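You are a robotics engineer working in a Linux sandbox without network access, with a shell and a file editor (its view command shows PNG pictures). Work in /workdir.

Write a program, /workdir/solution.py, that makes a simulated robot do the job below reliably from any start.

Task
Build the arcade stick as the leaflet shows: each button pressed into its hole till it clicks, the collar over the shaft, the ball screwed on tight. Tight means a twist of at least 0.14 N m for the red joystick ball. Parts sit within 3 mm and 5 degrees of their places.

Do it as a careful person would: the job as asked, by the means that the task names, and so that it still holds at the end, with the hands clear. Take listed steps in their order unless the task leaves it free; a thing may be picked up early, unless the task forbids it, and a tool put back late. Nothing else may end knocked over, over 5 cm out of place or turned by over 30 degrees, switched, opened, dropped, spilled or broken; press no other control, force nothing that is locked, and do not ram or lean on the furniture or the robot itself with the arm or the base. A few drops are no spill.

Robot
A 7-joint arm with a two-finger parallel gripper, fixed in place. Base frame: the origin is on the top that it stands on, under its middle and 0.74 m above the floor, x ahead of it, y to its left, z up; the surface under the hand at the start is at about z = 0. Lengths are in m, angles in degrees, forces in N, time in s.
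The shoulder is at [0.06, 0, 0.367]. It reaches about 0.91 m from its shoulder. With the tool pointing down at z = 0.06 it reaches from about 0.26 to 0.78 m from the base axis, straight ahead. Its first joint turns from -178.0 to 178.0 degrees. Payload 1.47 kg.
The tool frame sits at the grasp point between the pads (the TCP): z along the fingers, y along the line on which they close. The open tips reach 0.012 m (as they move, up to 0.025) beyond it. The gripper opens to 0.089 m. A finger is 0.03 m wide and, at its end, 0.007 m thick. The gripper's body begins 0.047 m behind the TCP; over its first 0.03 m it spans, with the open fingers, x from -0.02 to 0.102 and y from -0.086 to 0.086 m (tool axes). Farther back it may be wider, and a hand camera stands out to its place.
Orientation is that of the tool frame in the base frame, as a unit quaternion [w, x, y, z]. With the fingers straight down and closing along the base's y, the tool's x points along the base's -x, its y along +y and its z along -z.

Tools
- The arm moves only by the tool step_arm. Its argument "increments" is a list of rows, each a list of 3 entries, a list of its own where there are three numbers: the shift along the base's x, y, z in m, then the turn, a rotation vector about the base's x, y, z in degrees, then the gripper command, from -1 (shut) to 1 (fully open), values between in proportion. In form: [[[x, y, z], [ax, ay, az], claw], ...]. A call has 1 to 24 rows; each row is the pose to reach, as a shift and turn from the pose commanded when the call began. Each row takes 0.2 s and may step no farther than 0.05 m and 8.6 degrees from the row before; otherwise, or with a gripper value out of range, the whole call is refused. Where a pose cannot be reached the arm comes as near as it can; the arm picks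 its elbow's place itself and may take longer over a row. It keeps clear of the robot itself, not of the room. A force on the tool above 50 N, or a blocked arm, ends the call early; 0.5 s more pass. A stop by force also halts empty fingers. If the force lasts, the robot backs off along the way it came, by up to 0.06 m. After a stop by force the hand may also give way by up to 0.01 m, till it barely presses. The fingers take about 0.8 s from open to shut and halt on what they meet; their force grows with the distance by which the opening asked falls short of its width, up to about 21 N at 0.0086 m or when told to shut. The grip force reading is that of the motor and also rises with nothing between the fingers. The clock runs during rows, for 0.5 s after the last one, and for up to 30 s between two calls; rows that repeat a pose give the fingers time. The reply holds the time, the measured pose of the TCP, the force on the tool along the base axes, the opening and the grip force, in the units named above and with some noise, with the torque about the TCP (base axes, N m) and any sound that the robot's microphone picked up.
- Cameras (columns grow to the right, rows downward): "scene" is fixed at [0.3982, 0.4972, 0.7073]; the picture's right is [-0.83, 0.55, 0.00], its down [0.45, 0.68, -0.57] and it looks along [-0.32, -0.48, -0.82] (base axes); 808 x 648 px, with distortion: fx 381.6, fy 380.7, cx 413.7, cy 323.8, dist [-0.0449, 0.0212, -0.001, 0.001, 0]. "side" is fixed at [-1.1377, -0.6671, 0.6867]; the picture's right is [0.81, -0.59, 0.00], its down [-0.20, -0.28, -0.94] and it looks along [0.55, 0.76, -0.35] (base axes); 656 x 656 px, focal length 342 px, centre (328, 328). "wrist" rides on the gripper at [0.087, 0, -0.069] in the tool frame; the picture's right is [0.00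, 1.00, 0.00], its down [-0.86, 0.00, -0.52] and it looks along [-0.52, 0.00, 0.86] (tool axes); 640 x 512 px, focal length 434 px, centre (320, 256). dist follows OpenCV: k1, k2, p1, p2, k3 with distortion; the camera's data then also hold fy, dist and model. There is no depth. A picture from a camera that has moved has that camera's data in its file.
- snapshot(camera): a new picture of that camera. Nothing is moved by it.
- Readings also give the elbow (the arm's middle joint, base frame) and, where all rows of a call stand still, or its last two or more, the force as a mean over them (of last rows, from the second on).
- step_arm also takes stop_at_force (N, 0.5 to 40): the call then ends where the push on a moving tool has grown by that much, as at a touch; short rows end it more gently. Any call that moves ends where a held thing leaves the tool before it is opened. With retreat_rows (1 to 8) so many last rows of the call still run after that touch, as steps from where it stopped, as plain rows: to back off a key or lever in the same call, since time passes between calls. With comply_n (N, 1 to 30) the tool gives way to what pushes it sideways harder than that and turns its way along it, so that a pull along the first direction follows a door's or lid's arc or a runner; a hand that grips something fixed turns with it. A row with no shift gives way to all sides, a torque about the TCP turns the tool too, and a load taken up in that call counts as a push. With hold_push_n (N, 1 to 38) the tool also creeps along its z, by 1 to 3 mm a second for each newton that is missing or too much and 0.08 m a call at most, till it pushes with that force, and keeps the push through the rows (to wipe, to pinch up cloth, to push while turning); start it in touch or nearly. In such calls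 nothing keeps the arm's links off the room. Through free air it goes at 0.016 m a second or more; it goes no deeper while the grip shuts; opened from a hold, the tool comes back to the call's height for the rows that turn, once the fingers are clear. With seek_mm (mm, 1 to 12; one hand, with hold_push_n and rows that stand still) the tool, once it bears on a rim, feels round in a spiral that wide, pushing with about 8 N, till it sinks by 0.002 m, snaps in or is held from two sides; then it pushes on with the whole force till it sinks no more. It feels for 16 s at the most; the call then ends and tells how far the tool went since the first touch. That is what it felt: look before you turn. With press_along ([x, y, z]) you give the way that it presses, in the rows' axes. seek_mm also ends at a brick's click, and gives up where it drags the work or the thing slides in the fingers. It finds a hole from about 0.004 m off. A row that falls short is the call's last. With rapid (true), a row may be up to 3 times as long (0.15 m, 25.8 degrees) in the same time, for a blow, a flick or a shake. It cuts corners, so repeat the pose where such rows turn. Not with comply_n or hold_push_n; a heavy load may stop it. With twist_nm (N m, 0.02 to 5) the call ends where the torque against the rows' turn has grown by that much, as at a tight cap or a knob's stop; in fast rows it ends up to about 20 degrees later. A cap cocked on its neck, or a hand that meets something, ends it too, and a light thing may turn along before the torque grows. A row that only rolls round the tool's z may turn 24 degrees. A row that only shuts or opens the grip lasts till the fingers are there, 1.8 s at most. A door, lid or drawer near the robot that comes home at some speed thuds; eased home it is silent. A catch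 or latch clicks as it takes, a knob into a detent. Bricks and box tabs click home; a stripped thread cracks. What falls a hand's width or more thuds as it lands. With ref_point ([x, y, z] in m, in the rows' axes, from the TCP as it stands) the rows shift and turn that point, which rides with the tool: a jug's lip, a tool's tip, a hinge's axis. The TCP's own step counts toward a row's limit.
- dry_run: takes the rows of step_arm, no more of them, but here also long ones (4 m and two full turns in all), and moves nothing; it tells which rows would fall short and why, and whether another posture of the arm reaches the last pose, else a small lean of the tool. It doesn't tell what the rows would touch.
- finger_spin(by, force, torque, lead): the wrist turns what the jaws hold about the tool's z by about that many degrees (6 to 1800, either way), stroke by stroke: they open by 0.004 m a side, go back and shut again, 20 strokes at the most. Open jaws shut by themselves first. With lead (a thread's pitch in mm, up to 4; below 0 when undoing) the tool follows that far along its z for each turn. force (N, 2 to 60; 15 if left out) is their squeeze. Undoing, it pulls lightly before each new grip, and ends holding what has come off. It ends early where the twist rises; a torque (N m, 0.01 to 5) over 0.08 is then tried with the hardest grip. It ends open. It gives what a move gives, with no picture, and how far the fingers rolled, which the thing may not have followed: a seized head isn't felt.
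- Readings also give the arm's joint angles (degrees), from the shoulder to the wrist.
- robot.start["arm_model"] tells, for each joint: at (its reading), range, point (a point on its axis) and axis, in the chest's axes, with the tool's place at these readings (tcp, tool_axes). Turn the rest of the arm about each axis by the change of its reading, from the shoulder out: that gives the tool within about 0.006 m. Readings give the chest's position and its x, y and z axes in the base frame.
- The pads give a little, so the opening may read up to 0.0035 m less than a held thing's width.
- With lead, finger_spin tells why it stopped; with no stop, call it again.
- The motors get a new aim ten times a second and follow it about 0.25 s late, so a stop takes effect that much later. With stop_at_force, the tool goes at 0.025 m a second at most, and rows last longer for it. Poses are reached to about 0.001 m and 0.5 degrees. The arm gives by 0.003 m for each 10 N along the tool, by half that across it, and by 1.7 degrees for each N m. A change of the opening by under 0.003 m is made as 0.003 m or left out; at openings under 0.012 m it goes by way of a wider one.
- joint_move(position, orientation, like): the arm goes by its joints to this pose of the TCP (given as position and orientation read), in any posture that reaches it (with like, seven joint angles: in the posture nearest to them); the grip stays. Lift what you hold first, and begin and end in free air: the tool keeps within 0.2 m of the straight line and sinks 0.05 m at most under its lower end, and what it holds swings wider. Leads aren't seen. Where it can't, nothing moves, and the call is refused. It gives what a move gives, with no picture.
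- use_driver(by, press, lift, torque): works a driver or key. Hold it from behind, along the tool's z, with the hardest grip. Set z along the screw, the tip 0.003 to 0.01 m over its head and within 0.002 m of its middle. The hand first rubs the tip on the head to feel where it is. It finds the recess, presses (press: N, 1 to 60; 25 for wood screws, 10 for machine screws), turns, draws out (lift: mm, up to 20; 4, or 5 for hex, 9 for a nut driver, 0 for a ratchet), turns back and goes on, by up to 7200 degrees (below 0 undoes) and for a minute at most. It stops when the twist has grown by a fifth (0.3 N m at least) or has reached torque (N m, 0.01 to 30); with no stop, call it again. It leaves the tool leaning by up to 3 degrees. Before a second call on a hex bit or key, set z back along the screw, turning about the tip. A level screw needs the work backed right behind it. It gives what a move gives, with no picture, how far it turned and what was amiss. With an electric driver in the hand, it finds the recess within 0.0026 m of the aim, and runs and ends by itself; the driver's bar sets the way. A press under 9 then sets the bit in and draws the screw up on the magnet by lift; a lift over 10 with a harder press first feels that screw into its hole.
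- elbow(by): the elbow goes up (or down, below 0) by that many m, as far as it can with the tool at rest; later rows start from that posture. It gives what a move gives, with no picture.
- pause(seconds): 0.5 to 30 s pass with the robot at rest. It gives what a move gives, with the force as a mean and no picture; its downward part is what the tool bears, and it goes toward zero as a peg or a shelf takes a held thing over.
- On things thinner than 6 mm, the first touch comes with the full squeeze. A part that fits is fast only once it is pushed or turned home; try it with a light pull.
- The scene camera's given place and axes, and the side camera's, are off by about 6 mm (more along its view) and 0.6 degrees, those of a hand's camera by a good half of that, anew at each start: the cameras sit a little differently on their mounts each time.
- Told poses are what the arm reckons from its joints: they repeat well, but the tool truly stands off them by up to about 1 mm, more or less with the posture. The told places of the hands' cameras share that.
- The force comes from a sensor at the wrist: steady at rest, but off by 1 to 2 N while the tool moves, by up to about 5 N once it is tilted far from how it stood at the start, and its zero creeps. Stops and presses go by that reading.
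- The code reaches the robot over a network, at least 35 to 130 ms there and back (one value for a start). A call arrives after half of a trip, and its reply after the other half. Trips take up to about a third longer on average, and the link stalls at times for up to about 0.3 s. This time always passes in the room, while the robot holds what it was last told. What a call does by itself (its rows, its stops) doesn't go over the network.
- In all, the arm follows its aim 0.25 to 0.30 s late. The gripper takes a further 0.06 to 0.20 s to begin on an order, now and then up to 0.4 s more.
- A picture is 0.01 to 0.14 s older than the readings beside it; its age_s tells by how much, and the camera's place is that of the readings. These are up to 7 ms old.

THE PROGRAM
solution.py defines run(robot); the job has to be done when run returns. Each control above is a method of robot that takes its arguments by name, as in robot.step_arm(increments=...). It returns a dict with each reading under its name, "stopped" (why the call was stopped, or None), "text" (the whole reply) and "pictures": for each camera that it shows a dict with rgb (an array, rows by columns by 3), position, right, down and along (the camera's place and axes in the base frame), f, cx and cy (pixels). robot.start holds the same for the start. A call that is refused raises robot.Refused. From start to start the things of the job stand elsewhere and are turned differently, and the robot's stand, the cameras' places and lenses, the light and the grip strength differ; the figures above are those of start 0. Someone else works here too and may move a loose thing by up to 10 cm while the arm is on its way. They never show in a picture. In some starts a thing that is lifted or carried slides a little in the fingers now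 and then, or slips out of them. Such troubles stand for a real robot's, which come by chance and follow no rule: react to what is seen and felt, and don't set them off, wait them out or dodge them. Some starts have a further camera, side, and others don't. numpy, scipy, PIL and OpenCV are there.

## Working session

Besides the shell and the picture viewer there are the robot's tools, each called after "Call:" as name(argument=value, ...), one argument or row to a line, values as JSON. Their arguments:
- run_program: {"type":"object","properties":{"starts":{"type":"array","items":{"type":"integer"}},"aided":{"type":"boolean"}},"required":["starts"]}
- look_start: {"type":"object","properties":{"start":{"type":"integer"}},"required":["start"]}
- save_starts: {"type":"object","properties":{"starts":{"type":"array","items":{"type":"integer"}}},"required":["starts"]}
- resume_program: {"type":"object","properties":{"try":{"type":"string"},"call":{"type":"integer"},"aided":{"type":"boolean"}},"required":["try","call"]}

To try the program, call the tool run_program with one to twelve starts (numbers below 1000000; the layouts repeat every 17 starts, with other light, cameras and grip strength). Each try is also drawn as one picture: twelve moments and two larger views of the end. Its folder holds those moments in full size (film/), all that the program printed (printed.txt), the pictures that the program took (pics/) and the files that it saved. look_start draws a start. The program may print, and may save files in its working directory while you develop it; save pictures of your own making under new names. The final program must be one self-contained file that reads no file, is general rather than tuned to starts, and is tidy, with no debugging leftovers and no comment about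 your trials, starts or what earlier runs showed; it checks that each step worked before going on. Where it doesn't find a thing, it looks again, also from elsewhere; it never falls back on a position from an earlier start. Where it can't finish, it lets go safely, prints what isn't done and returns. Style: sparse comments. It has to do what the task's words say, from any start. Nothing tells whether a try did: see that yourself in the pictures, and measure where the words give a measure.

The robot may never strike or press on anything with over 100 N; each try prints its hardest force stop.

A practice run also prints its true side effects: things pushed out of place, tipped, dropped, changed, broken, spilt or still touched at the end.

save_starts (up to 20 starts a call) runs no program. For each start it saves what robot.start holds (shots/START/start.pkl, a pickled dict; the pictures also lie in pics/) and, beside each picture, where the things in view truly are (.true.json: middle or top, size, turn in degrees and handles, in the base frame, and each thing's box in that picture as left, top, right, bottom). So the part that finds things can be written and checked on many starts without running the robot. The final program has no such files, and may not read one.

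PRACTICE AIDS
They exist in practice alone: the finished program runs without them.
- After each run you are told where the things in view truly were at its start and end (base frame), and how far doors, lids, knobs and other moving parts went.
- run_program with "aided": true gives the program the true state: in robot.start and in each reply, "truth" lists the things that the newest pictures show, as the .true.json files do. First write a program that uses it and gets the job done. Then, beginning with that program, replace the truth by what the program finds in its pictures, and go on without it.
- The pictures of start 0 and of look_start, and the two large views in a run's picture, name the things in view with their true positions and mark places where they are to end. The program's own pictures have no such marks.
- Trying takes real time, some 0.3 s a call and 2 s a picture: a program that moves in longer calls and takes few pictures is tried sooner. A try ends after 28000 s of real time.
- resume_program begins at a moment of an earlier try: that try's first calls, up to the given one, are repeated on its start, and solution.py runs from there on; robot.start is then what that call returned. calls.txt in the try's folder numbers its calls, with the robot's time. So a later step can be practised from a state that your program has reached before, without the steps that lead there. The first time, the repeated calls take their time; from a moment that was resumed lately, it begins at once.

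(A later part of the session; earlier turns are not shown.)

View /workdir/runs/008_start2/film.png

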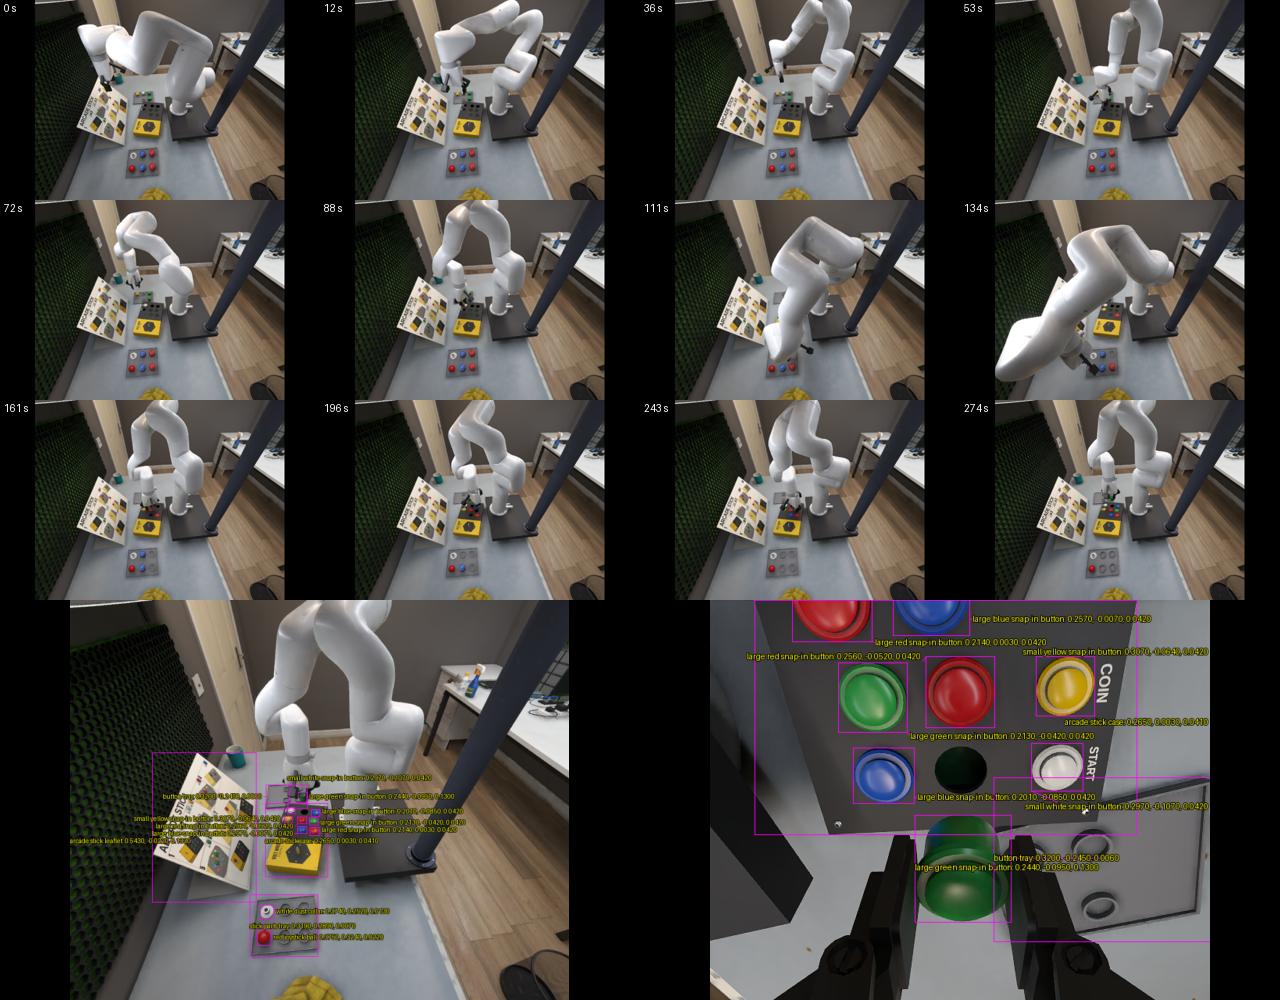

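```bash
cd /workdir && ls && cat build.sh && wc -l src/*.py && cat src/a_head.py src/b_view.py src/c_case.py
```

```text
base.py
build.sh
cal.pkl
cal_case.py
cal_part.py
cal_part2.py
cal_part3.py
dev.py
dump_log.py
geo.py
kin.py
mont.py
pics
runs
shots
solution.py
src
start0
t_case.py
t_leaf.py
t_leaf2.py
t_part.py
t_plate.py
t_scan.py
v
#!/bin/bash
cd /workdir
if [ "$1" = final ]; then cat src/[a-y]_*.py > solution.py; else cat src/[a-z]_*.py > solution.py; fi
python3 -c "import ast;ast.parse(open('solution.py').read())" && wc -l solution.py
   77 src/a_head.py
  105 src/b_view.py
  120 src/c_case.py
   63 src/d_part.py
   44 src/e_leaflet.py
   48 src/f_scan.py
  157 src/g_arm.py
  232 src/h_bench.py
  184 src/i_job.py
   63 src/z_trace.py
 1093 total
"""Builds the arcade stick: eight snap-in buttons, the dust collar and the ball top."""
from collections import namedtuple

import cv2
import numpy as np
from scipy.optimize import least_squares
from scipy.spatial.transform import Rotation

UP = np.array([0.0, 0.0, 1.0])
TRAY = 0.005

# Case frame: x from the stick to the buttons, y towards COIN and START.
PANEL = 0.049
CASE_HALF = (0.14, 0.085)
YELLOW_END = -0.03
SHAFT = (-0.085, -0.012)
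SHAFT_TOP = 0.082
HEXAGON = 0.0437

# The leaflet's button steps in order: colour, hole, hole radius.
HOLES = [
    ("white", (0.100, 0.056), 0.012), ("yellow", (0.056, 0.056), 0.012),
    ("red", (0.056, 0.004), 0.015), ("red", (0.012, -0.050), 0.015),
    ("blue", (0.012, -0.006), 0.015), ("blue", (0.100, -0.042), 0.015),
    ("green", (0.100, 0.002), 0.015), ("green", (0.056, -0.040), 0.015),
]

# profile: (radius, height) from the foot up. rings: sharp circles on the top as (radius, height, the side
# to which they darken, the least cosine between their outward direction and the eye).
Shape = namedtuple("Shape", "colour radius middle profile rings")
Part = namedtuple("Part", "kind foot axis share")
FLANGE = 0.022


def button_shape(colour, hole):
    body, rim, cap = hole - 0.0005, hole + 0.002, hole - 0.0024
    profile = [(body, 0), (body, FLANGE), (rim, FLANGE), (rim, 0.0249), (cap, 0.0264), (cap, 0.029),
               (0.6 * cap, 0.0304), (0, 0.031)]
    return Shape(colour, rim, 0.017, profile, [(rim, 0.0249, 1, -0.3), (rim - 0.0037, 0.0264, -1, -0.05)])


SHAPES = {colour: button_shape(colour, radius) for colour, _, radius in HOLES}
SHAPES["collar"] = Shape("white", 0.019, 0.005, [(0.019, 0.001), (0.019, 0.0024), (0.009, 0.0024), (0.009, 0.016)],
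                         [(0.019, 0.0024, 1, -0.35), (0.009, 0.016, 1, 0.15), (0.005, 0.0152, -1, -1)])
SHAPES["ball"] = Shape("red", 0.0175, 0.016, [(0.0173 * np.sin(a), 0.016 - 0.0173 * np.cos(a))
                                              for a in np.linspace(0.4, np.pi, 40)], [])


def unit(v):
    v = np.asarray(v, float)
    return v / np.maximum(np.linalg.norm(v, axis=-1, keepdims=True), 1e-12)


def turn(rotvec):
    return Rotation.from_rotvec(rotvec).as_matrix()


def wrap(angle):
    return (angle + np.pi) % (2 * np.pi) - np.pi


def lean(axis):
    """The shortest turn from upright to an axis, as a rotation vector."""
    return unit(np.cross(UP, axis) + [1e-9, 0, 0]) * np.arccos(np.clip(axis[2], -1, 1))


def to_base(pose, points):
    """Points given in a frame (x, y, yaw) that lies on the table, in the base frame."""
    return np.asarray(points, float) @ turn(UP * pose[2]).T + [pose[0], pose[1], 0.0]


def to_local(pose, points):
    return (np.asarray(points, float) - [pose[0], pose[1], 0.0]) @ turn(UP * pose[2])


def middle(part):
    return part.foot + SHAPES[part.kind].middle * part.axis


class View:
    """A picture with its camera; fix holds the mount's error (shift, turn) in camera axes."""

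    def __init__(self, picture, fix=None):
        self.rgb = np.asarray(picture["rgb"], np.float32)
        self.grey = self.rgb.mean(2)
        self.told = np.array(picture["position"], float)
        axes = np.array([picture["right"], picture["down"], picture["along"]], float).T
        self.told_axes = Rotation.from_matrix(axes).as_matrix()
        self.focal = np.array([picture["f"], picture.get("fy", picture["f"])], float)
        self.centre = np.array([picture["cx"], picture["cy"]], float) - 0.5
        self.dist = np.array(picture.get("dist", np.zeros(5)), float)
        self.free = np.ones(self.rgb.shape[:2], np.uint8)
        self.correct(np.zeros(6) if fix is None else fix)

    def correct(self, fix):
        self.eye = self.told + self.told_axes @ fix[:3]
        self.axes = self.told_axes @ turn(fix[3:])

    def project(self, points):
        local = (np.asarray(points, float) - self.eye) @ self.axes
        n = local[..., :2] / np.maximum(local[..., 2:], 1e-3)
        if self.dist.any():
            k1, k2, p1, p2, k3 = self.dist[:5]
            x, y = np.clip(n[..., 0], -3, 3), np.clip(n[..., 1], -3, 3)
            r2 = x * x + y * y
            gain = 1 + r2 * (k1 + r2 * (k2 + r2 * k3))
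            n = np.stack([x * gain + 2 * p1 * x * y + p2 * (r2 + 2 * x * x),
                          y * gain + p1 * (r2 + 2 * y * y) + 2 * p2 * x * y], -1)
        return n * self.focal + self.centre

    def on_level(self, pixels, z):
        matrix = np.array([[self.focal[0], 0, self.centre[0]], [0, self.focal[1], self.centre[1]], [0, 0, 1]])
        n = cv2.undistortPoints(np.asarray(pixels, float).reshape(-1, 1, 2), matrix, self.dist).reshape(-1, 2)
        rays = np.c_[n, np.ones(len(n))] @ self.axes.T
        return self.eye + rays * ((z - self.eye[2]) / np.minimum(rays[:, 2:], -1e-3))

    def sample(self, image, pixels):
        pixels = np.clip(pixels, -9999, 9999).astype(np.float32)
        return cv2.remap(image, pixels[..., 0], pixels[..., 1], cv2.INTER_LINEAR)

    def sees(self, pixels):
        height, width = self.free.shape
        u, v = np.round(np.clip(pixels[..., 0], -1, width)), np.round(np.clip(pixels[..., 1], -1, height))
        inside = (u >= 2) & (u < width - 2) & (v >= 2) & (v < height - 2)
        return inside & (self.free[(v * inside).astype(int), (u * inside).astype(int)] > 0)

    def hide(self, points):
        hull = cv2.convexHull(np.clip(self.project(points), -3000, 3000).astype(np.int32))
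        cv2.fillConvexPoly(self.free, hull, 0)

    def tone(self, colour):
        """One channel in which a thing of this colour is bright."""
        if colour == "white":
            return self.grey - self.rgb.std(2)
        mix = {"yellow": (0.5, 0.6, -1.1), "red": (1, -0.6, -0.5), "green": (-0.7, 1, -0.3), "blue": (-0.7, -0.25, 1)}
        return self.rgb @ np.float32(mix[colour])

    def scale(self, point):
        """Pixels per metre at a point."""
        return self.focal[0] / max((point - self.eye) @ self.axes[:, 2], 0.02)


def edge_normals(view, edges):
    """Outward normals in the picture of edges given as point, outward direction and tangent."""
    pixels = view.project(edges[:, 0])
    along = unit(view.project(edges[:, 0] + 1e-4 * edges[:, 2]) - pixels)
    normals = np.c_[along[:, 1], -along[:, 0]]
    outward = view.project(edges[:, 0] + 1e-4 * edges[:, 1]) - pixels
    return normals * np.sign(np.sum(normals * outward, 1) + 1e-12)[:, None]


def find_edges(view, image, pixels, normals, span):
    """Looks along each normal for the nearest strong step; a one-channel image must fall outwards."""
    along = np.c_[-normals[:, 1], normals[:, 0]]
    steps = np.arange(-span - 1.5, span + 1.6, 0.5)
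    line = pixels[:, None] + steps[:, None] * normals[:, None]
    profile = sum(view.sample(image, line + k * along[:, None]) for k in (-2, -1, 0, 1, 2)) / 5
    drop = profile[:, :-4] - profile[:, 4:]
    drop = np.linalg.norm(drop, axis=2) / np.sqrt(3) if drop.ndim == 3 else np.maximum(drop, 0)
    steps = steps[2:-2]
    peak = (drop[:, 1:-1] >= drop[:, :-2]) & (drop[:, 1:-1] > drop[:, 2:])
    best = np.argmax(peak * drop[:, 1:-1] * np.exp(-0.5 * (steps[1:-1] / span) ** 2), 1) + 1
    rows = np.arange(len(pixels))
    a, b, c = drop[rows, best - 1], drop[rows, best], drop[rows, best + 1]
    offset = steps[best] + 0.25 * np.clip((c - a) / np.maximum(2 * b - a - c, 1e-6), -1, 1)
    seen = view.sees(pixels) & view.sees(line[:, 0]) & view.sees(line[:, -1])
    return pixels + offset[:, None] * normals, b * peak[rows, best - 1], seen


def circle(radius, z, count, centre=(0.0, 0.0)):
    """Points, outward directions and tangents of a level circle."""
    a = (np.arange(count) + 0.5) * 2 * np.pi / count
    outward = np.c_[np.cos(a), np.sin(a), np.zeros(count)]
    return np.stack([outward * radius + [centre[0], centre[1], z], outward, np.cross(UP, outward)], 1)


def segment(a, b, pitch=0.003):
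    a, b = np.asarray(a, float), np.asarray(b, float)
    count = max(2, int(np.linalg.norm(b - a) / pitch))
    points = a + np.linspace(0.06, 0.94, count)[:, None] * (b - a)
    tangents = np.tile(unit(b - a), (count, 1))
    return np.stack([points, np.cross(tangents, UP), tangents], 1)


def robust(residuals, width):
    return np.sign(residuals) * width * np.sqrt(np.log1p((residuals / width) ** 2))


def likeness(rgb, colour):
    """From 0 to 1, how surely each pixel has this colour."""
    r, g, b = (rgb[..., i] + 8 for i in range(3))
    if colour == "yellow":
        ratio = np.minimum(np.minimum(r, g) / b / 1.3, 2.1 * np.minimum(g / r, r / g))
    elif colour == "red":
        ratio = r / np.maximum(g, b) / 1.45
    elif colour == "green":
        ratio = np.minimum(g / r / 1.1, 1.08 * g / b)
    else:
        ratio = np.minimum(b / r / 1.15, 1.06 * b / g)
    return np.clip((ratio - 1.05) / 0.25, 0, 1)


def level_map(view, z, centre, half, cell):
    """The picture laid flat on the level z: its colours, which cells are seen, and their places."""
    steps = np.arange(-half, half, cell)
    x, y = np.meshgrid(centre[0] + steps, centre[1] + steps)
    places = np.stack([x, y, np.full_like(x, z)], -1)
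    pixels = view.project(places)
    return view.sample(cv2.GaussianBlur(view.rgb, (0, 0), 1.0), pixels), view.sees(pixels), places


def case_kernels(yaw, cell):
    steps = np.arange(-0.2, 0.2001, cell)
    u, v = np.meshgrid(steps, steps)
    x, y = u * np.cos(yaw) + v * np.sin(yaw), v * np.cos(yaw) - u * np.sin(yaw)
    dx, dy = abs(x - SHAFT[0]), abs(y - SHAFT[1])
    hexagon = np.maximum(dx, 0.5 * dx + 0.866 * dy) < 0.866 * HEXAGON
    top = (abs(x) < CASE_HALF[0]) & (abs(y) < CASE_HALF[1])
    around = ~top & (abs(x) < CASE_HALF[0] + 0.03) & (abs(y) < CASE_HALF[1] + 0.03)
    yellow, black, hexagon, around = (np.float32(m / m.sum()) for m in (
        top & (x < YELLOW_END) & ~hexagon, top & (x > YELLOW_END), hexagon, around))
    return yellow - 0.5 * hexagon - 0.7 * black - 0.5 * around, 0.15 * (yellow + around - hexagon) - 0.15 * black


def search_case(view):
    """The best match for the yellow and black top: its pose and a score of up to about 1.3."""
    pose, half, yaws = np.array([0.3, 0.0, 0.0]), 0.85, np.radians(np.arange(0, 360, 6))
    for cell in (0.008, 0.002):
        rgb, seen, places = level_map(view, PANEL, pose, half, cell)
        if seen.sum() < 50:
            return pose, 0.0
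        light = np.log(rgb[..., :2].mean(2) + 5)
        light = np.float32(np.clip(light - np.percentile(light[seen], 60), -1.5, 0.5) * seen)
        yellow = np.float32(likeness(rgb, "yellow") * seen)
        score = -np.inf
        for yaw in yaws:
            first, second = case_kernels(yaw, cell)
            match = cv2.matchTemplate(yellow, first, cv2.TM_CCORR) + cv2.matchTemplate(light, second, cv2.TM_CCORR)
            i, j = np.unravel_index(match.argmax(), match.shape)
            if match[i, j] > score:
                score, best = match[i, j], np.r_[places[i + len(first) // 2, j + len(first) // 2, :2], yaw]
        pose, half, yaws = best, 0.225, best[2] + np.radians(np.arange(-6, 6.1, 1))
    return pose, float(score)


def case_edges(eye, filled):
    """The edges of the case's top that show clearly from the eye (case frame)."""
    edges = []
    for i, (colour, place, radius) in enumerate(HOLES):
        if i in filled:
            radius, height, _, least = SHAPES[colour].rings[0]
            ring = circle(radius, PANEL - FLANGE + height, 36, place)
            edges.append(ring[ring[:, 1] @ unit(eye - [*place, PANEL]) > least])
        else:
            edges.append(circle(radius, PANEL, 36, place))
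    corners = circle(HEXAGON, PANEL, 6, SHAFT)[:, 0]
    edges += [segment(corners[i - 1], corners[i]) for i in range(6)]
    a, b = CASE_HALF
    edges.append(segment((YELLOW_END, -b, PANEL), (YELLOW_END, b, PANEL), 0.004))
    for side in (-1, 1):
        if side * eye[0] < a - 0.005:
            edges.append(segment((side * a, -b, PANEL), (side * a, b, PANEL), 0.005))
        if side * eye[1] < b - 0.005:
            edges.append(segment((-a, side * b, PANEL), (a, side * b, PANEL), 0.005))
    return np.concatenate(edges)


def fit_case(views, pose, filled=(), fix=None):
    """Fits the case to its edges, and with a fix given the camera's mount too.

    Returns the pose, the fix and the share of edges met in the worst view (0 where they leave the pose loose)."""
    start = np.r_[pose, [] if fix is None else fix]
    spread = np.r_[0.01, 0.01, 0.05, [] if fix is None else [0.004] * 3 + [0.007] * 3]
    models = [case_edges(to_local(pose, view.eye), filled) for view in views]
    x = start.copy()

    def misses(x):
        out = []
        for view, (points, targets, normals) in zip(views, found):
            if fix is not None:
                view.correct(x[3:])
            out.append(np.sum((view.project(to_base(x, points)) - targets) * normals, 1))
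        return out

    for span in (16, 10, 6, 3, 2, 2):
        found, counts = [], []
        for view, model in zip(views, models):
            edges = model @ turn(UP * x[2]).T
            edges[:, 0, :2] += x[:2]
            normals = edge_normals(view, edges)
            targets, strength, seen = find_edges(view, view.rgb, view.project(edges[:, 0]), normals, span)
            good = seen & (strength > 4)
            found.append((model[good, 0], targets[good], normals[good]))
            counts.append(seen.sum())
        if min(len(points) for points, _, _ in found) < 40:
            return np.array(pose), fix, 0.0
        result = least_squares(lambda x: np.r_[robust(np.concatenate(misses(x)), span / 4), (x - start) / spread],
                               x, x_scale=spread, max_nfev=8)
        x = result.x
    share = min(np.sum(abs(miss) < 0.9) / count for miss, count in zip(misses(x), counts))
    loose = np.sqrt(np.diag(np.linalg.inv(result.jac.T @ result.jac))[:2].max()) > 0.001
    return x[:3], None if fix is None else x[3:], 0.0 if loose else float(share)
```

```bash
cd /workdir && cat src/d_part.py src/e_leaflet.py src/f_scan.py src/g_arm.py
```

```text
def surface(shape):
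    profile = np.array(shape.profile)
    between = [a + k * (b - a) for a, b in zip(profile, profile[1:]) if b[1] - a[1] > 0.004
               for k in np.linspace(0.1, 0.9, 9)]
    profile = np.array([*profile, *between])
    return (profile[:, None, :1] * circle(1.0, 0.0, 90)[:, 0] + profile[:, None, 1:] * UP).reshape(-1, 3)


def part_edges(view, shape, foot, axes):
    """A part's rings where its top faces the eye, else its outline: points (part frame), normals, sides."""
    eye = unit((view.eye - foot - shape.middle * axes[:, 2]) @ axes)
    if shape.rings and eye[2] > 0.3:
        rings = [(edge, side) for radius, height, side, least in shape.rings
                 for edge in circle(radius, height, 48) if edge[1] @ eye > least]
        local, sides = (np.array(column) for column in zip(*rings))
        edges = local @ axes.T
        edges[:, 0] += foot
        return local[:, 0], edge_normals(view, edges) * sides[:, None], sides
    skin = surface(shape)
    pixels = view.project(foot + skin @ axes.T)
    spokes = pixels - (pixels.min(0) + pixels.max(0)) / 2
    sector = np.floor(np.arctan2(spokes[:, 1], spokes[:, 0]) * 30 / np.pi)
    order = np.lexsort((np.linalg.norm(spokes, axis=1), sector))
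    rim = order[np.r_[np.diff(sector[order]) > 0, True]]
    along = unit(np.roll(pixels[rim], -1, 0) - np.roll(pixels[rim], 1, 0))
    return skin[rim], np.c_[along[:, 1], -along[:, 0]], np.ones(len(rim))


def fit_part(view, part, spread, reach=0.005):
    """Fits a part to its edges; spread tells how far it may be off across, in height and in tilt."""
    shape = SHAPES[part.kind]
    tone, centre, start = view.tone(shape.colour), middle(part), turn(lean(part.axis))
    scale, spread = view.scale(centre), np.array(spread)[[0, 0, 1, 2, 2, 2]]
    x = np.zeros(6)

    def placed(x):
        axes = turn(x[3:]) @ start
        return centre + x[:3] - shape.middle * axes[:, 2], axes

    def misses(x):
        foot, axes = placed(x)
        return np.sum((view.project(foot + points @ axes.T) - targets) * normals, 1)

    for span in np.geomspace(max(reach * scale, 3), 2, 4):
        foot, axes = placed(x)
        points, normals, sides = part_edges(view, shape, foot, axes)
        pixels = view.project(foot + points @ axes.T)
        targets, strength, seen = find_edges(view, tone, pixels, normals, span)
        inner = sides < 0
        if inner.any():
            targets[inner], strength[inner], _ = find_edges(view, view.grey, pixels[inner], normals[inner], span)
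        good = seen & (strength > 5)
        if good.sum() < 12:
            return part._replace(share=0.0)
        weight = good * np.sqrt(np.minimum(strength / np.median(strength[good]), 1))
        x = least_squares(lambda x: np.r_[weight * robust(misses(x), span / 3), 0.7 * x / spread],
                          x, x_scale=spread, max_nfev=6).x
    met = good & (abs(misses(x)) < 1.2)
    share = min(met[group].sum() / max(seen[group].sum(), 0.6 * group.sum()) for group in (inner, ~inner) if group.any())
    foot, axes = placed(x)
    return Part(part.kind, foot, axes[:, 2], float(share))


# The leaflet's frame lies under the middle of its foot, y pointing behind it.
LEAFLET_HALF, LEAFLET_SLANT, LEAFLET_SLOPE = 0.21, 0.30, np.radians(60)

# Its larger pictures: left, right, bottom, top (cm, along the board), brightness, yellowness.
LEAFLET_PRINT = [
    (9, 15.8, 1.2, 8, 0.1, 0), (4.5, 9, 1.2, 8, 0.5, 1), (-12, -4.5, 2, 7, 0.1, 0), (-15.5, -11, 3, 8, 0.5, 1),
    (-16.5, -11, 19, 23, 0.1, 0), (-19.5, -16, 20.5, 24.5, 0.5, 1), (-10, -2, 18.5, 22, 0.5, 0),
    (3, 10, 18.5, 24, 0.5, 0), (-19, -11, 9.5, 16, 0.5, 0), (14, 19, 19, 23, 0.5, 0),
    (-8, -1, 9.5, 15, 0.7, 0.7), (3, 8, 9.5, 14, 0.7, 0.7),
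]


def on_leaflet(u, w):
    return np.stack([u, w * np.cos(LEAFLET_SLOPE), 0.005 + w * np.sin(LEAFLET_SLOPE)], -1)


def search_leaflet(views, case):
    """Matches the leaflet's print in the space behind the case: its pose and a score of up to 1."""
    pose, ranges = np.r_[to_base(case, [0, 0.17, 0])[:2], case[2]], np.array([0.2, 0.12, 0.55])
    for pitch, counts in ((2.0, (21, 17, 13)), (1.0, (9, 9, 9)), (1.0, (7, 7, 7))):
        u, w = (a.ravel() for a in np.meshgrid(np.arange(-23 + pitch / 2, 23, pitch), np.arange(pitch / 2, 32, pitch)))
        wanted = np.where(((abs(u) < 21) & (w < 30))[:, None], [1.0, 0.0], [0.4, 0.0])
        for left, right, bottom, top, *looks in LEAFLET_PRINT:
            wanted[(u > left) & (u < right) & (w > bottom) & (w < top)] = looks
        grid = np.stack(np.meshgrid(*(np.linspace(-r, r, n) for r, n in zip(ranges, counts))), -1).reshape(-1, 3)
        poses = np.c_[to_base(pose, grid * [1, 1, 0])[:, :2], pose[2] + grid[:, 2]]
        board = on_leaflet(u / 100, w / 100)
        points = np.array([to_base(p, board) for p in poses])
        total, weight = np.zeros(len(poses)), np.full(len(poses), 0.15 * len(u))
        for view in views:
            pixels = view.project(points)
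            facing = np.cross(points[:, 5] - points[:, 0], points[:, -1] - points[:, 0])
            seen = view.sees(pixels) & (np.sum(unit(facing) * unit(view.eye - points[:, len(u) // 2]), 1) > 0.15)[:, None]
            image = cv2.GaussianBlur(np.dstack([view.grey, likeness(view.rgb, "yellow")]), (0, 0), 2 * pitch)
            mask, count = seen[..., None], np.maximum(seen.sum(1), 1)
            a, b = ((x - (x * mask).sum(1, keepdims=True) / count[:, None, None]) * mask
                    for x in (view.sample(image, pixels), wanted[None]))
            match = (a * b).sum(1) / np.sqrt((a * a).sum(1) * (b * b).sum(1) + 1e-3)
            total, weight = total + count * (match @ [0.6, 0.4]), weight + count
        best = np.argmax(total / weight)
        pose, ranges = poses[best], 2.4 * ranges / (np.array(counts) - 1)
    return pose, float(total[best] / weight[best])


def blobs(view, centre, half):
    """Spots of a part's size that stand out all round in one of the parts' colours: colour, pixel, contrast."""
    cell = 0.002
    rgb, seen, places = level_map(view, 0.022, centre, half, cell)
    spokes = circle(1 / cell, 0, 16)[:, 0, :2]

    def at(image, radius):
        return np.array([np.roll(image, np.round(-radius * spoke).astype(int), (1, 0)) for spoke in spokes])

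    known = at(seen, 0.01) & at(seen, 0.02)
    found = []
    for colour, least in (("white", 0.07), ("yellow", 0.3), ("red", 0.3), ("blue", 0.3), ("green", 0.3)):
        image = np.log(rgb.min(2) + 20) if colour == "white" else likeness(rgb, colour) * (rgb.max(2) > 30)
        image = cv2.GaussianBlur(np.float32(image), (0, 0), 0.8)
        image = cv2.morphologyEx(image, cv2.MORPH_CLOSE, cv2.getStructuringElement(cv2.MORPH_ELLIPSE, (7, 7)))
        outside = np.where(seen, image, np.inf)
        drops = (np.maximum(at(image, 0.005), at(image, 0.01))
                 - np.minimum.reduce([at(outside, r) for r in (0.017, 0.023, 0.03)]))
        weakest = np.partition(np.where(known, drops, 1), 2, axis=0)[:3].mean(0)
        contrast = cv2.GaussianBlur(np.float32(np.maximum(weakest, 0) * (known.sum(0) > 9)), (0, 0), 1.5)
        peaks = (contrast > least) & (contrast == cv2.dilate(contrast, np.ones((17, 17))))
        found += [(colour, view.project(places[i, j]), contrast[i, j]) for i, j in np.argwhere(peaks)]
    return found


def over_case(case, point, margin=0.0):
    return bool(np.all(abs(to_local(case, point)[:2]) < np.add(CASE_HALF, margin)))


def identify(view, colour, pixel, case):
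    """The best fitting upright part of a colour near a pixel."""
    level = PANEL if over_case(case, view.on_level(pixel, PANEL + 0.012)[0]) else TRAY
    tone, fits = view.tone(colour), []
    for kind, shape in SHAPES.items():
        if shape.colour != colour:
            continue
        foot = np.r_[view.on_level(pixel, level + shape.middle + 0.002)[0, :2], level]
        if shape.rings:
            radius, height = shape.rings[0][:2]
            feet = foot + np.mgrid[-8:9, -8:9, :1].reshape(3, -1).T * 0.002
            inner, outer = (view.sample(tone, view.project(feet[:, None] + circle(radius + d, height, 32)[:, 0]))
                            for d in (-0.002, 0.002))
            foot = feet[np.clip(inner - outer, -25, 25).mean(1).argmax()]
        fits.append(fit_part(view, Part(kind, foot, UP, 0.0), (0.006, 0.003, 1e-4)))
    # A red button's outline can pass for the ball's, but not the other way round.
    return max(fits, key=lambda part: part.share + (part.kind == "red" and part.share > 0.45))


# A stance is the tool's x, y, z, then swing (the hand camera's bearing from straight outwards),
# pitch (camera up) and roll.
SHOULDER = np.array([0.06, 0.0, 0.0])
OPEN = 0.089
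TIP = 0.0244
FLIP = np.diag([1.0, -1.0, -1.0])

# The wrist folds over, to either side, for work close to the base.
Posture = namedtuple("Posture", "like swings farthest")
PLAIN = Posture((0, 10, 0, 140, 0, 30, 0), (-120, 120), 0.70)
POSTURES = [PLAIN, Posture((-50, 20, 60, 145, 150, -30, -150), (-240, 0), 0.55),
            Posture((50, 20, -60, 145, -150, -30, 150), (0, 240), 0.55)]


class Setback(Exception):
    """A step went wrong and may be tried again."""


def azimuth(point):
    return np.arctan2(point[1], point[0] - SHOULDER[0])


def radius_of(points):
    return np.hypot(points[..., 0] - SHOULDER[0], points[..., 1])


def at_radius(stance, radius):
    stance = np.array(stance, float)
    stance[:2] = SHOULDER[:2] + radius * unit(stance[:2] - SHOULDER[:2])
    return stance


def at_height(stance, z):
    return np.r_[stance[:2], z, stance[3:]]


def tool_axes(stance):
    return turn(UP * (azimuth(stance) + stance[3])) @ turn([stance[5], -stance[4], 0.0]) @ FLIP


def stance_for(point, offset, swing, tilt):
    """The stance that brings an offset (tool frame) to a point."""
    position = point - tool_axes([*point, swing, *tilt]) @ offset
    return np.r_[position, swing + wrap(azimuth(point) - azimuth(position)), tilt]


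def reach(stance, posture):
    """The least and the greatest distance from the base axis at which a stance can be taken."""
    z, swing, pitch, roll = stance[2:]
    least = 0.258 if posture is PLAIN else max(
        np.interp(z, [0.045, 0.09, 0.11, 0.12, 0.14, 0.3], [0.145, 0.157, 0.167, 0.18, 0.205, 0.25]),
        np.interp(abs(np.degrees(wrap(swing))), [40, 60, 90, 120, 180], [0.14, 0.165, 0.185, 0.2, 0.26]))
    gain = 0.24 * (pitch * np.cos(swing) - roll * np.sin(swing))
    return least + gain, posture.farthest + gain


def in_reach(stance, posture):
    return at_radius(stance, np.clip(radius_of(stance), *reach(stance, posture)))


def resample(path, pace):
    """Stances along a path, at most a row's shift and turn apart, without its first."""
    path = np.array(path)
    steps = np.diff(path, axis=0)
    spin = abs(np.diff(np.unwrap([azimuth(s) for s in path])) + steps[:, 3]) + np.linalg.norm(steps[:, 4:], axis=1)
    rows = np.maximum(np.linalg.norm(steps[:, :3], axis=1) / pace, np.degrees(spin) / 7.5)
    total = np.r_[0, np.cumsum(rows + 1e-9)]
    at = np.linspace(0, total[-1], int(np.ceil(total[-1])) + 1)[1:]
    return list(np.array([np.interp(at, total, column) for column in path.T]).T)


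def hand_points(opening):
    """Points on the fingers, the gripper's body, the camera and the wrist (tool frame)."""
    side = opening / 2
    sections = [(TIP, 0.013, side + 0.007), (0.01, 0.015, side + 0.011), (-0.02, 0.018, side + 0.026),
                (-0.047, 0.02, side + 0.042), (-0.08, 0.035, 0.07), (-0.13, 0.05, 0.05), (-0.2, 0.05, 0.05)]
    points = [(x * a, y * b, z) for z, x, y in sections for a in (-1, 0, 1)
              for b in ((-1, 1) if z > -0.03 else (-1, -0.5, 0, 0.5, 1))]
    points += [(x, y, z) for x, z in ((0.07, -0.08), (0.1, -0.06), (0.117, -0.09), (-0.06, -0.075), (-0.06, -0.12))
               for y in (-0.018, 0.018)]
    return np.array(points)


class Arm:
    def __init__(self, robot):
        self.robot, self.posture, self.swing, self.opening = robot, None, 0.0, OPEN
        self.heard = ""
        self.read(robot.start)

    def read(self, reading):
        w, x, y, z = reading["orientation"]
        self.position, self.axes = np.array(reading["position"]), Rotation.from_quat([x, y, z, w]).as_matrix()
        self.width, self.stopped = reading["grip_width"], reading["stopped"]
        self.force, self.torque = np.array(reading["ft_force"]), np.array(reading["wrist_torque"])
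        self.heard += "".join(line for line in reading["text"].splitlines() if line.startswith("heard"))
        tilt = lean(-self.axes[:, 2])
        ahead = turn(-tilt) @ self.axes[:, 0]
        heading = np.arctan2(ahead[1], ahead[0])
        roll, pitch, _ = turn(-UP * heading) @ tilt
        self.swing += wrap(heading - azimuth(self.position) - self.swing)
        self.stance = np.r_[self.position, self.swing, -pitch, roll]

    def row(self, shift, rotvec=(0, 0, 0)):
        return [list(map(float, shift)), list(map(float, np.degrees(rotvec))), 2 * self.opening / OPEN - 1]

    def rows(self, stances, position, axes):
        return [self.row(s[:3] - position, Rotation.from_matrix(tool_axes(s) @ axes.T).as_rotvec()) for s in stances]

    def follow(self, legs, pace=0.04, **options):
        """Goes along legs of stances, pausing between them; tells whether it got to the end."""
        path = [self.stance]
        for leg in legs:
            path += resample([path[-1], *leg], pace)
            path.append(path[-1])
        position, axes = self.position, self.axes
        for first in range(1, len(path), 22):
            part = path[first:first + 22]
            self.swing = part[len(part) // 2][3]
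            self.read(self.robot.step_arm(increments=self.rows(part, position, axes), **options))
            if self.stopped:
                return False
            position, axes = part[-1][:3], tool_axes(part[-1])
        return np.linalg.norm(self.position - position) < 0.005

    def can_follow(self, stances):
        picks = np.unique(np.round(np.linspace(0, len(stances) - 1, 24)).astype(int))
        try:
            reply = self.robot.dry_run(increments=self.rows(np.array(stances)[picks], self.position, self.axes))
        except self.robot.Refused:
            return False
        return "fall short" not in reply["text"]

    def shift(self, by, pace=0.01, **options):
        count = int(np.clip(np.ceil(np.linalg.norm(by) / pace), 1, 23))
        rows = [self.row(np.multiply(by, k / count)) for k in (*range(1, count + 1), count)]
        self.read(self.robot.step_arm(increments=rows, **options))
        return not self.stopped

    def grip(self, opening):
        self.opening = opening
        self.read(self.robot.step_arm(increments=[self.row(np.zeros(3))]))

    def jump(self, stance, posture):
        """Goes by the joints, which may change the posture."""
        like = np.array(posture.like) + np.degrees([azimuth(stance), 0, 0, 0, 0, 0, -stance[3]])
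        x, y, z, w = Rotation.from_matrix(tool_axes(stance)).as_quat()
        try:
            reply = self.robot.joint_move(position=stance[:3].tolist(), orientation=[w, x, y, z],
                                          like=np.clip(like, -170, 170).tolist())
        except self.robot.Refused as refusal:
            raise Setback(f"the arm can't change its posture ({refusal})")
        self.swing = stance[3]
        self.read(reply)
        fifth = reply["joint angles"][4]
        self.posture = POSTURES[0 if abs(fifth) < 75 else 1 if fifth > 0 else 2]
```

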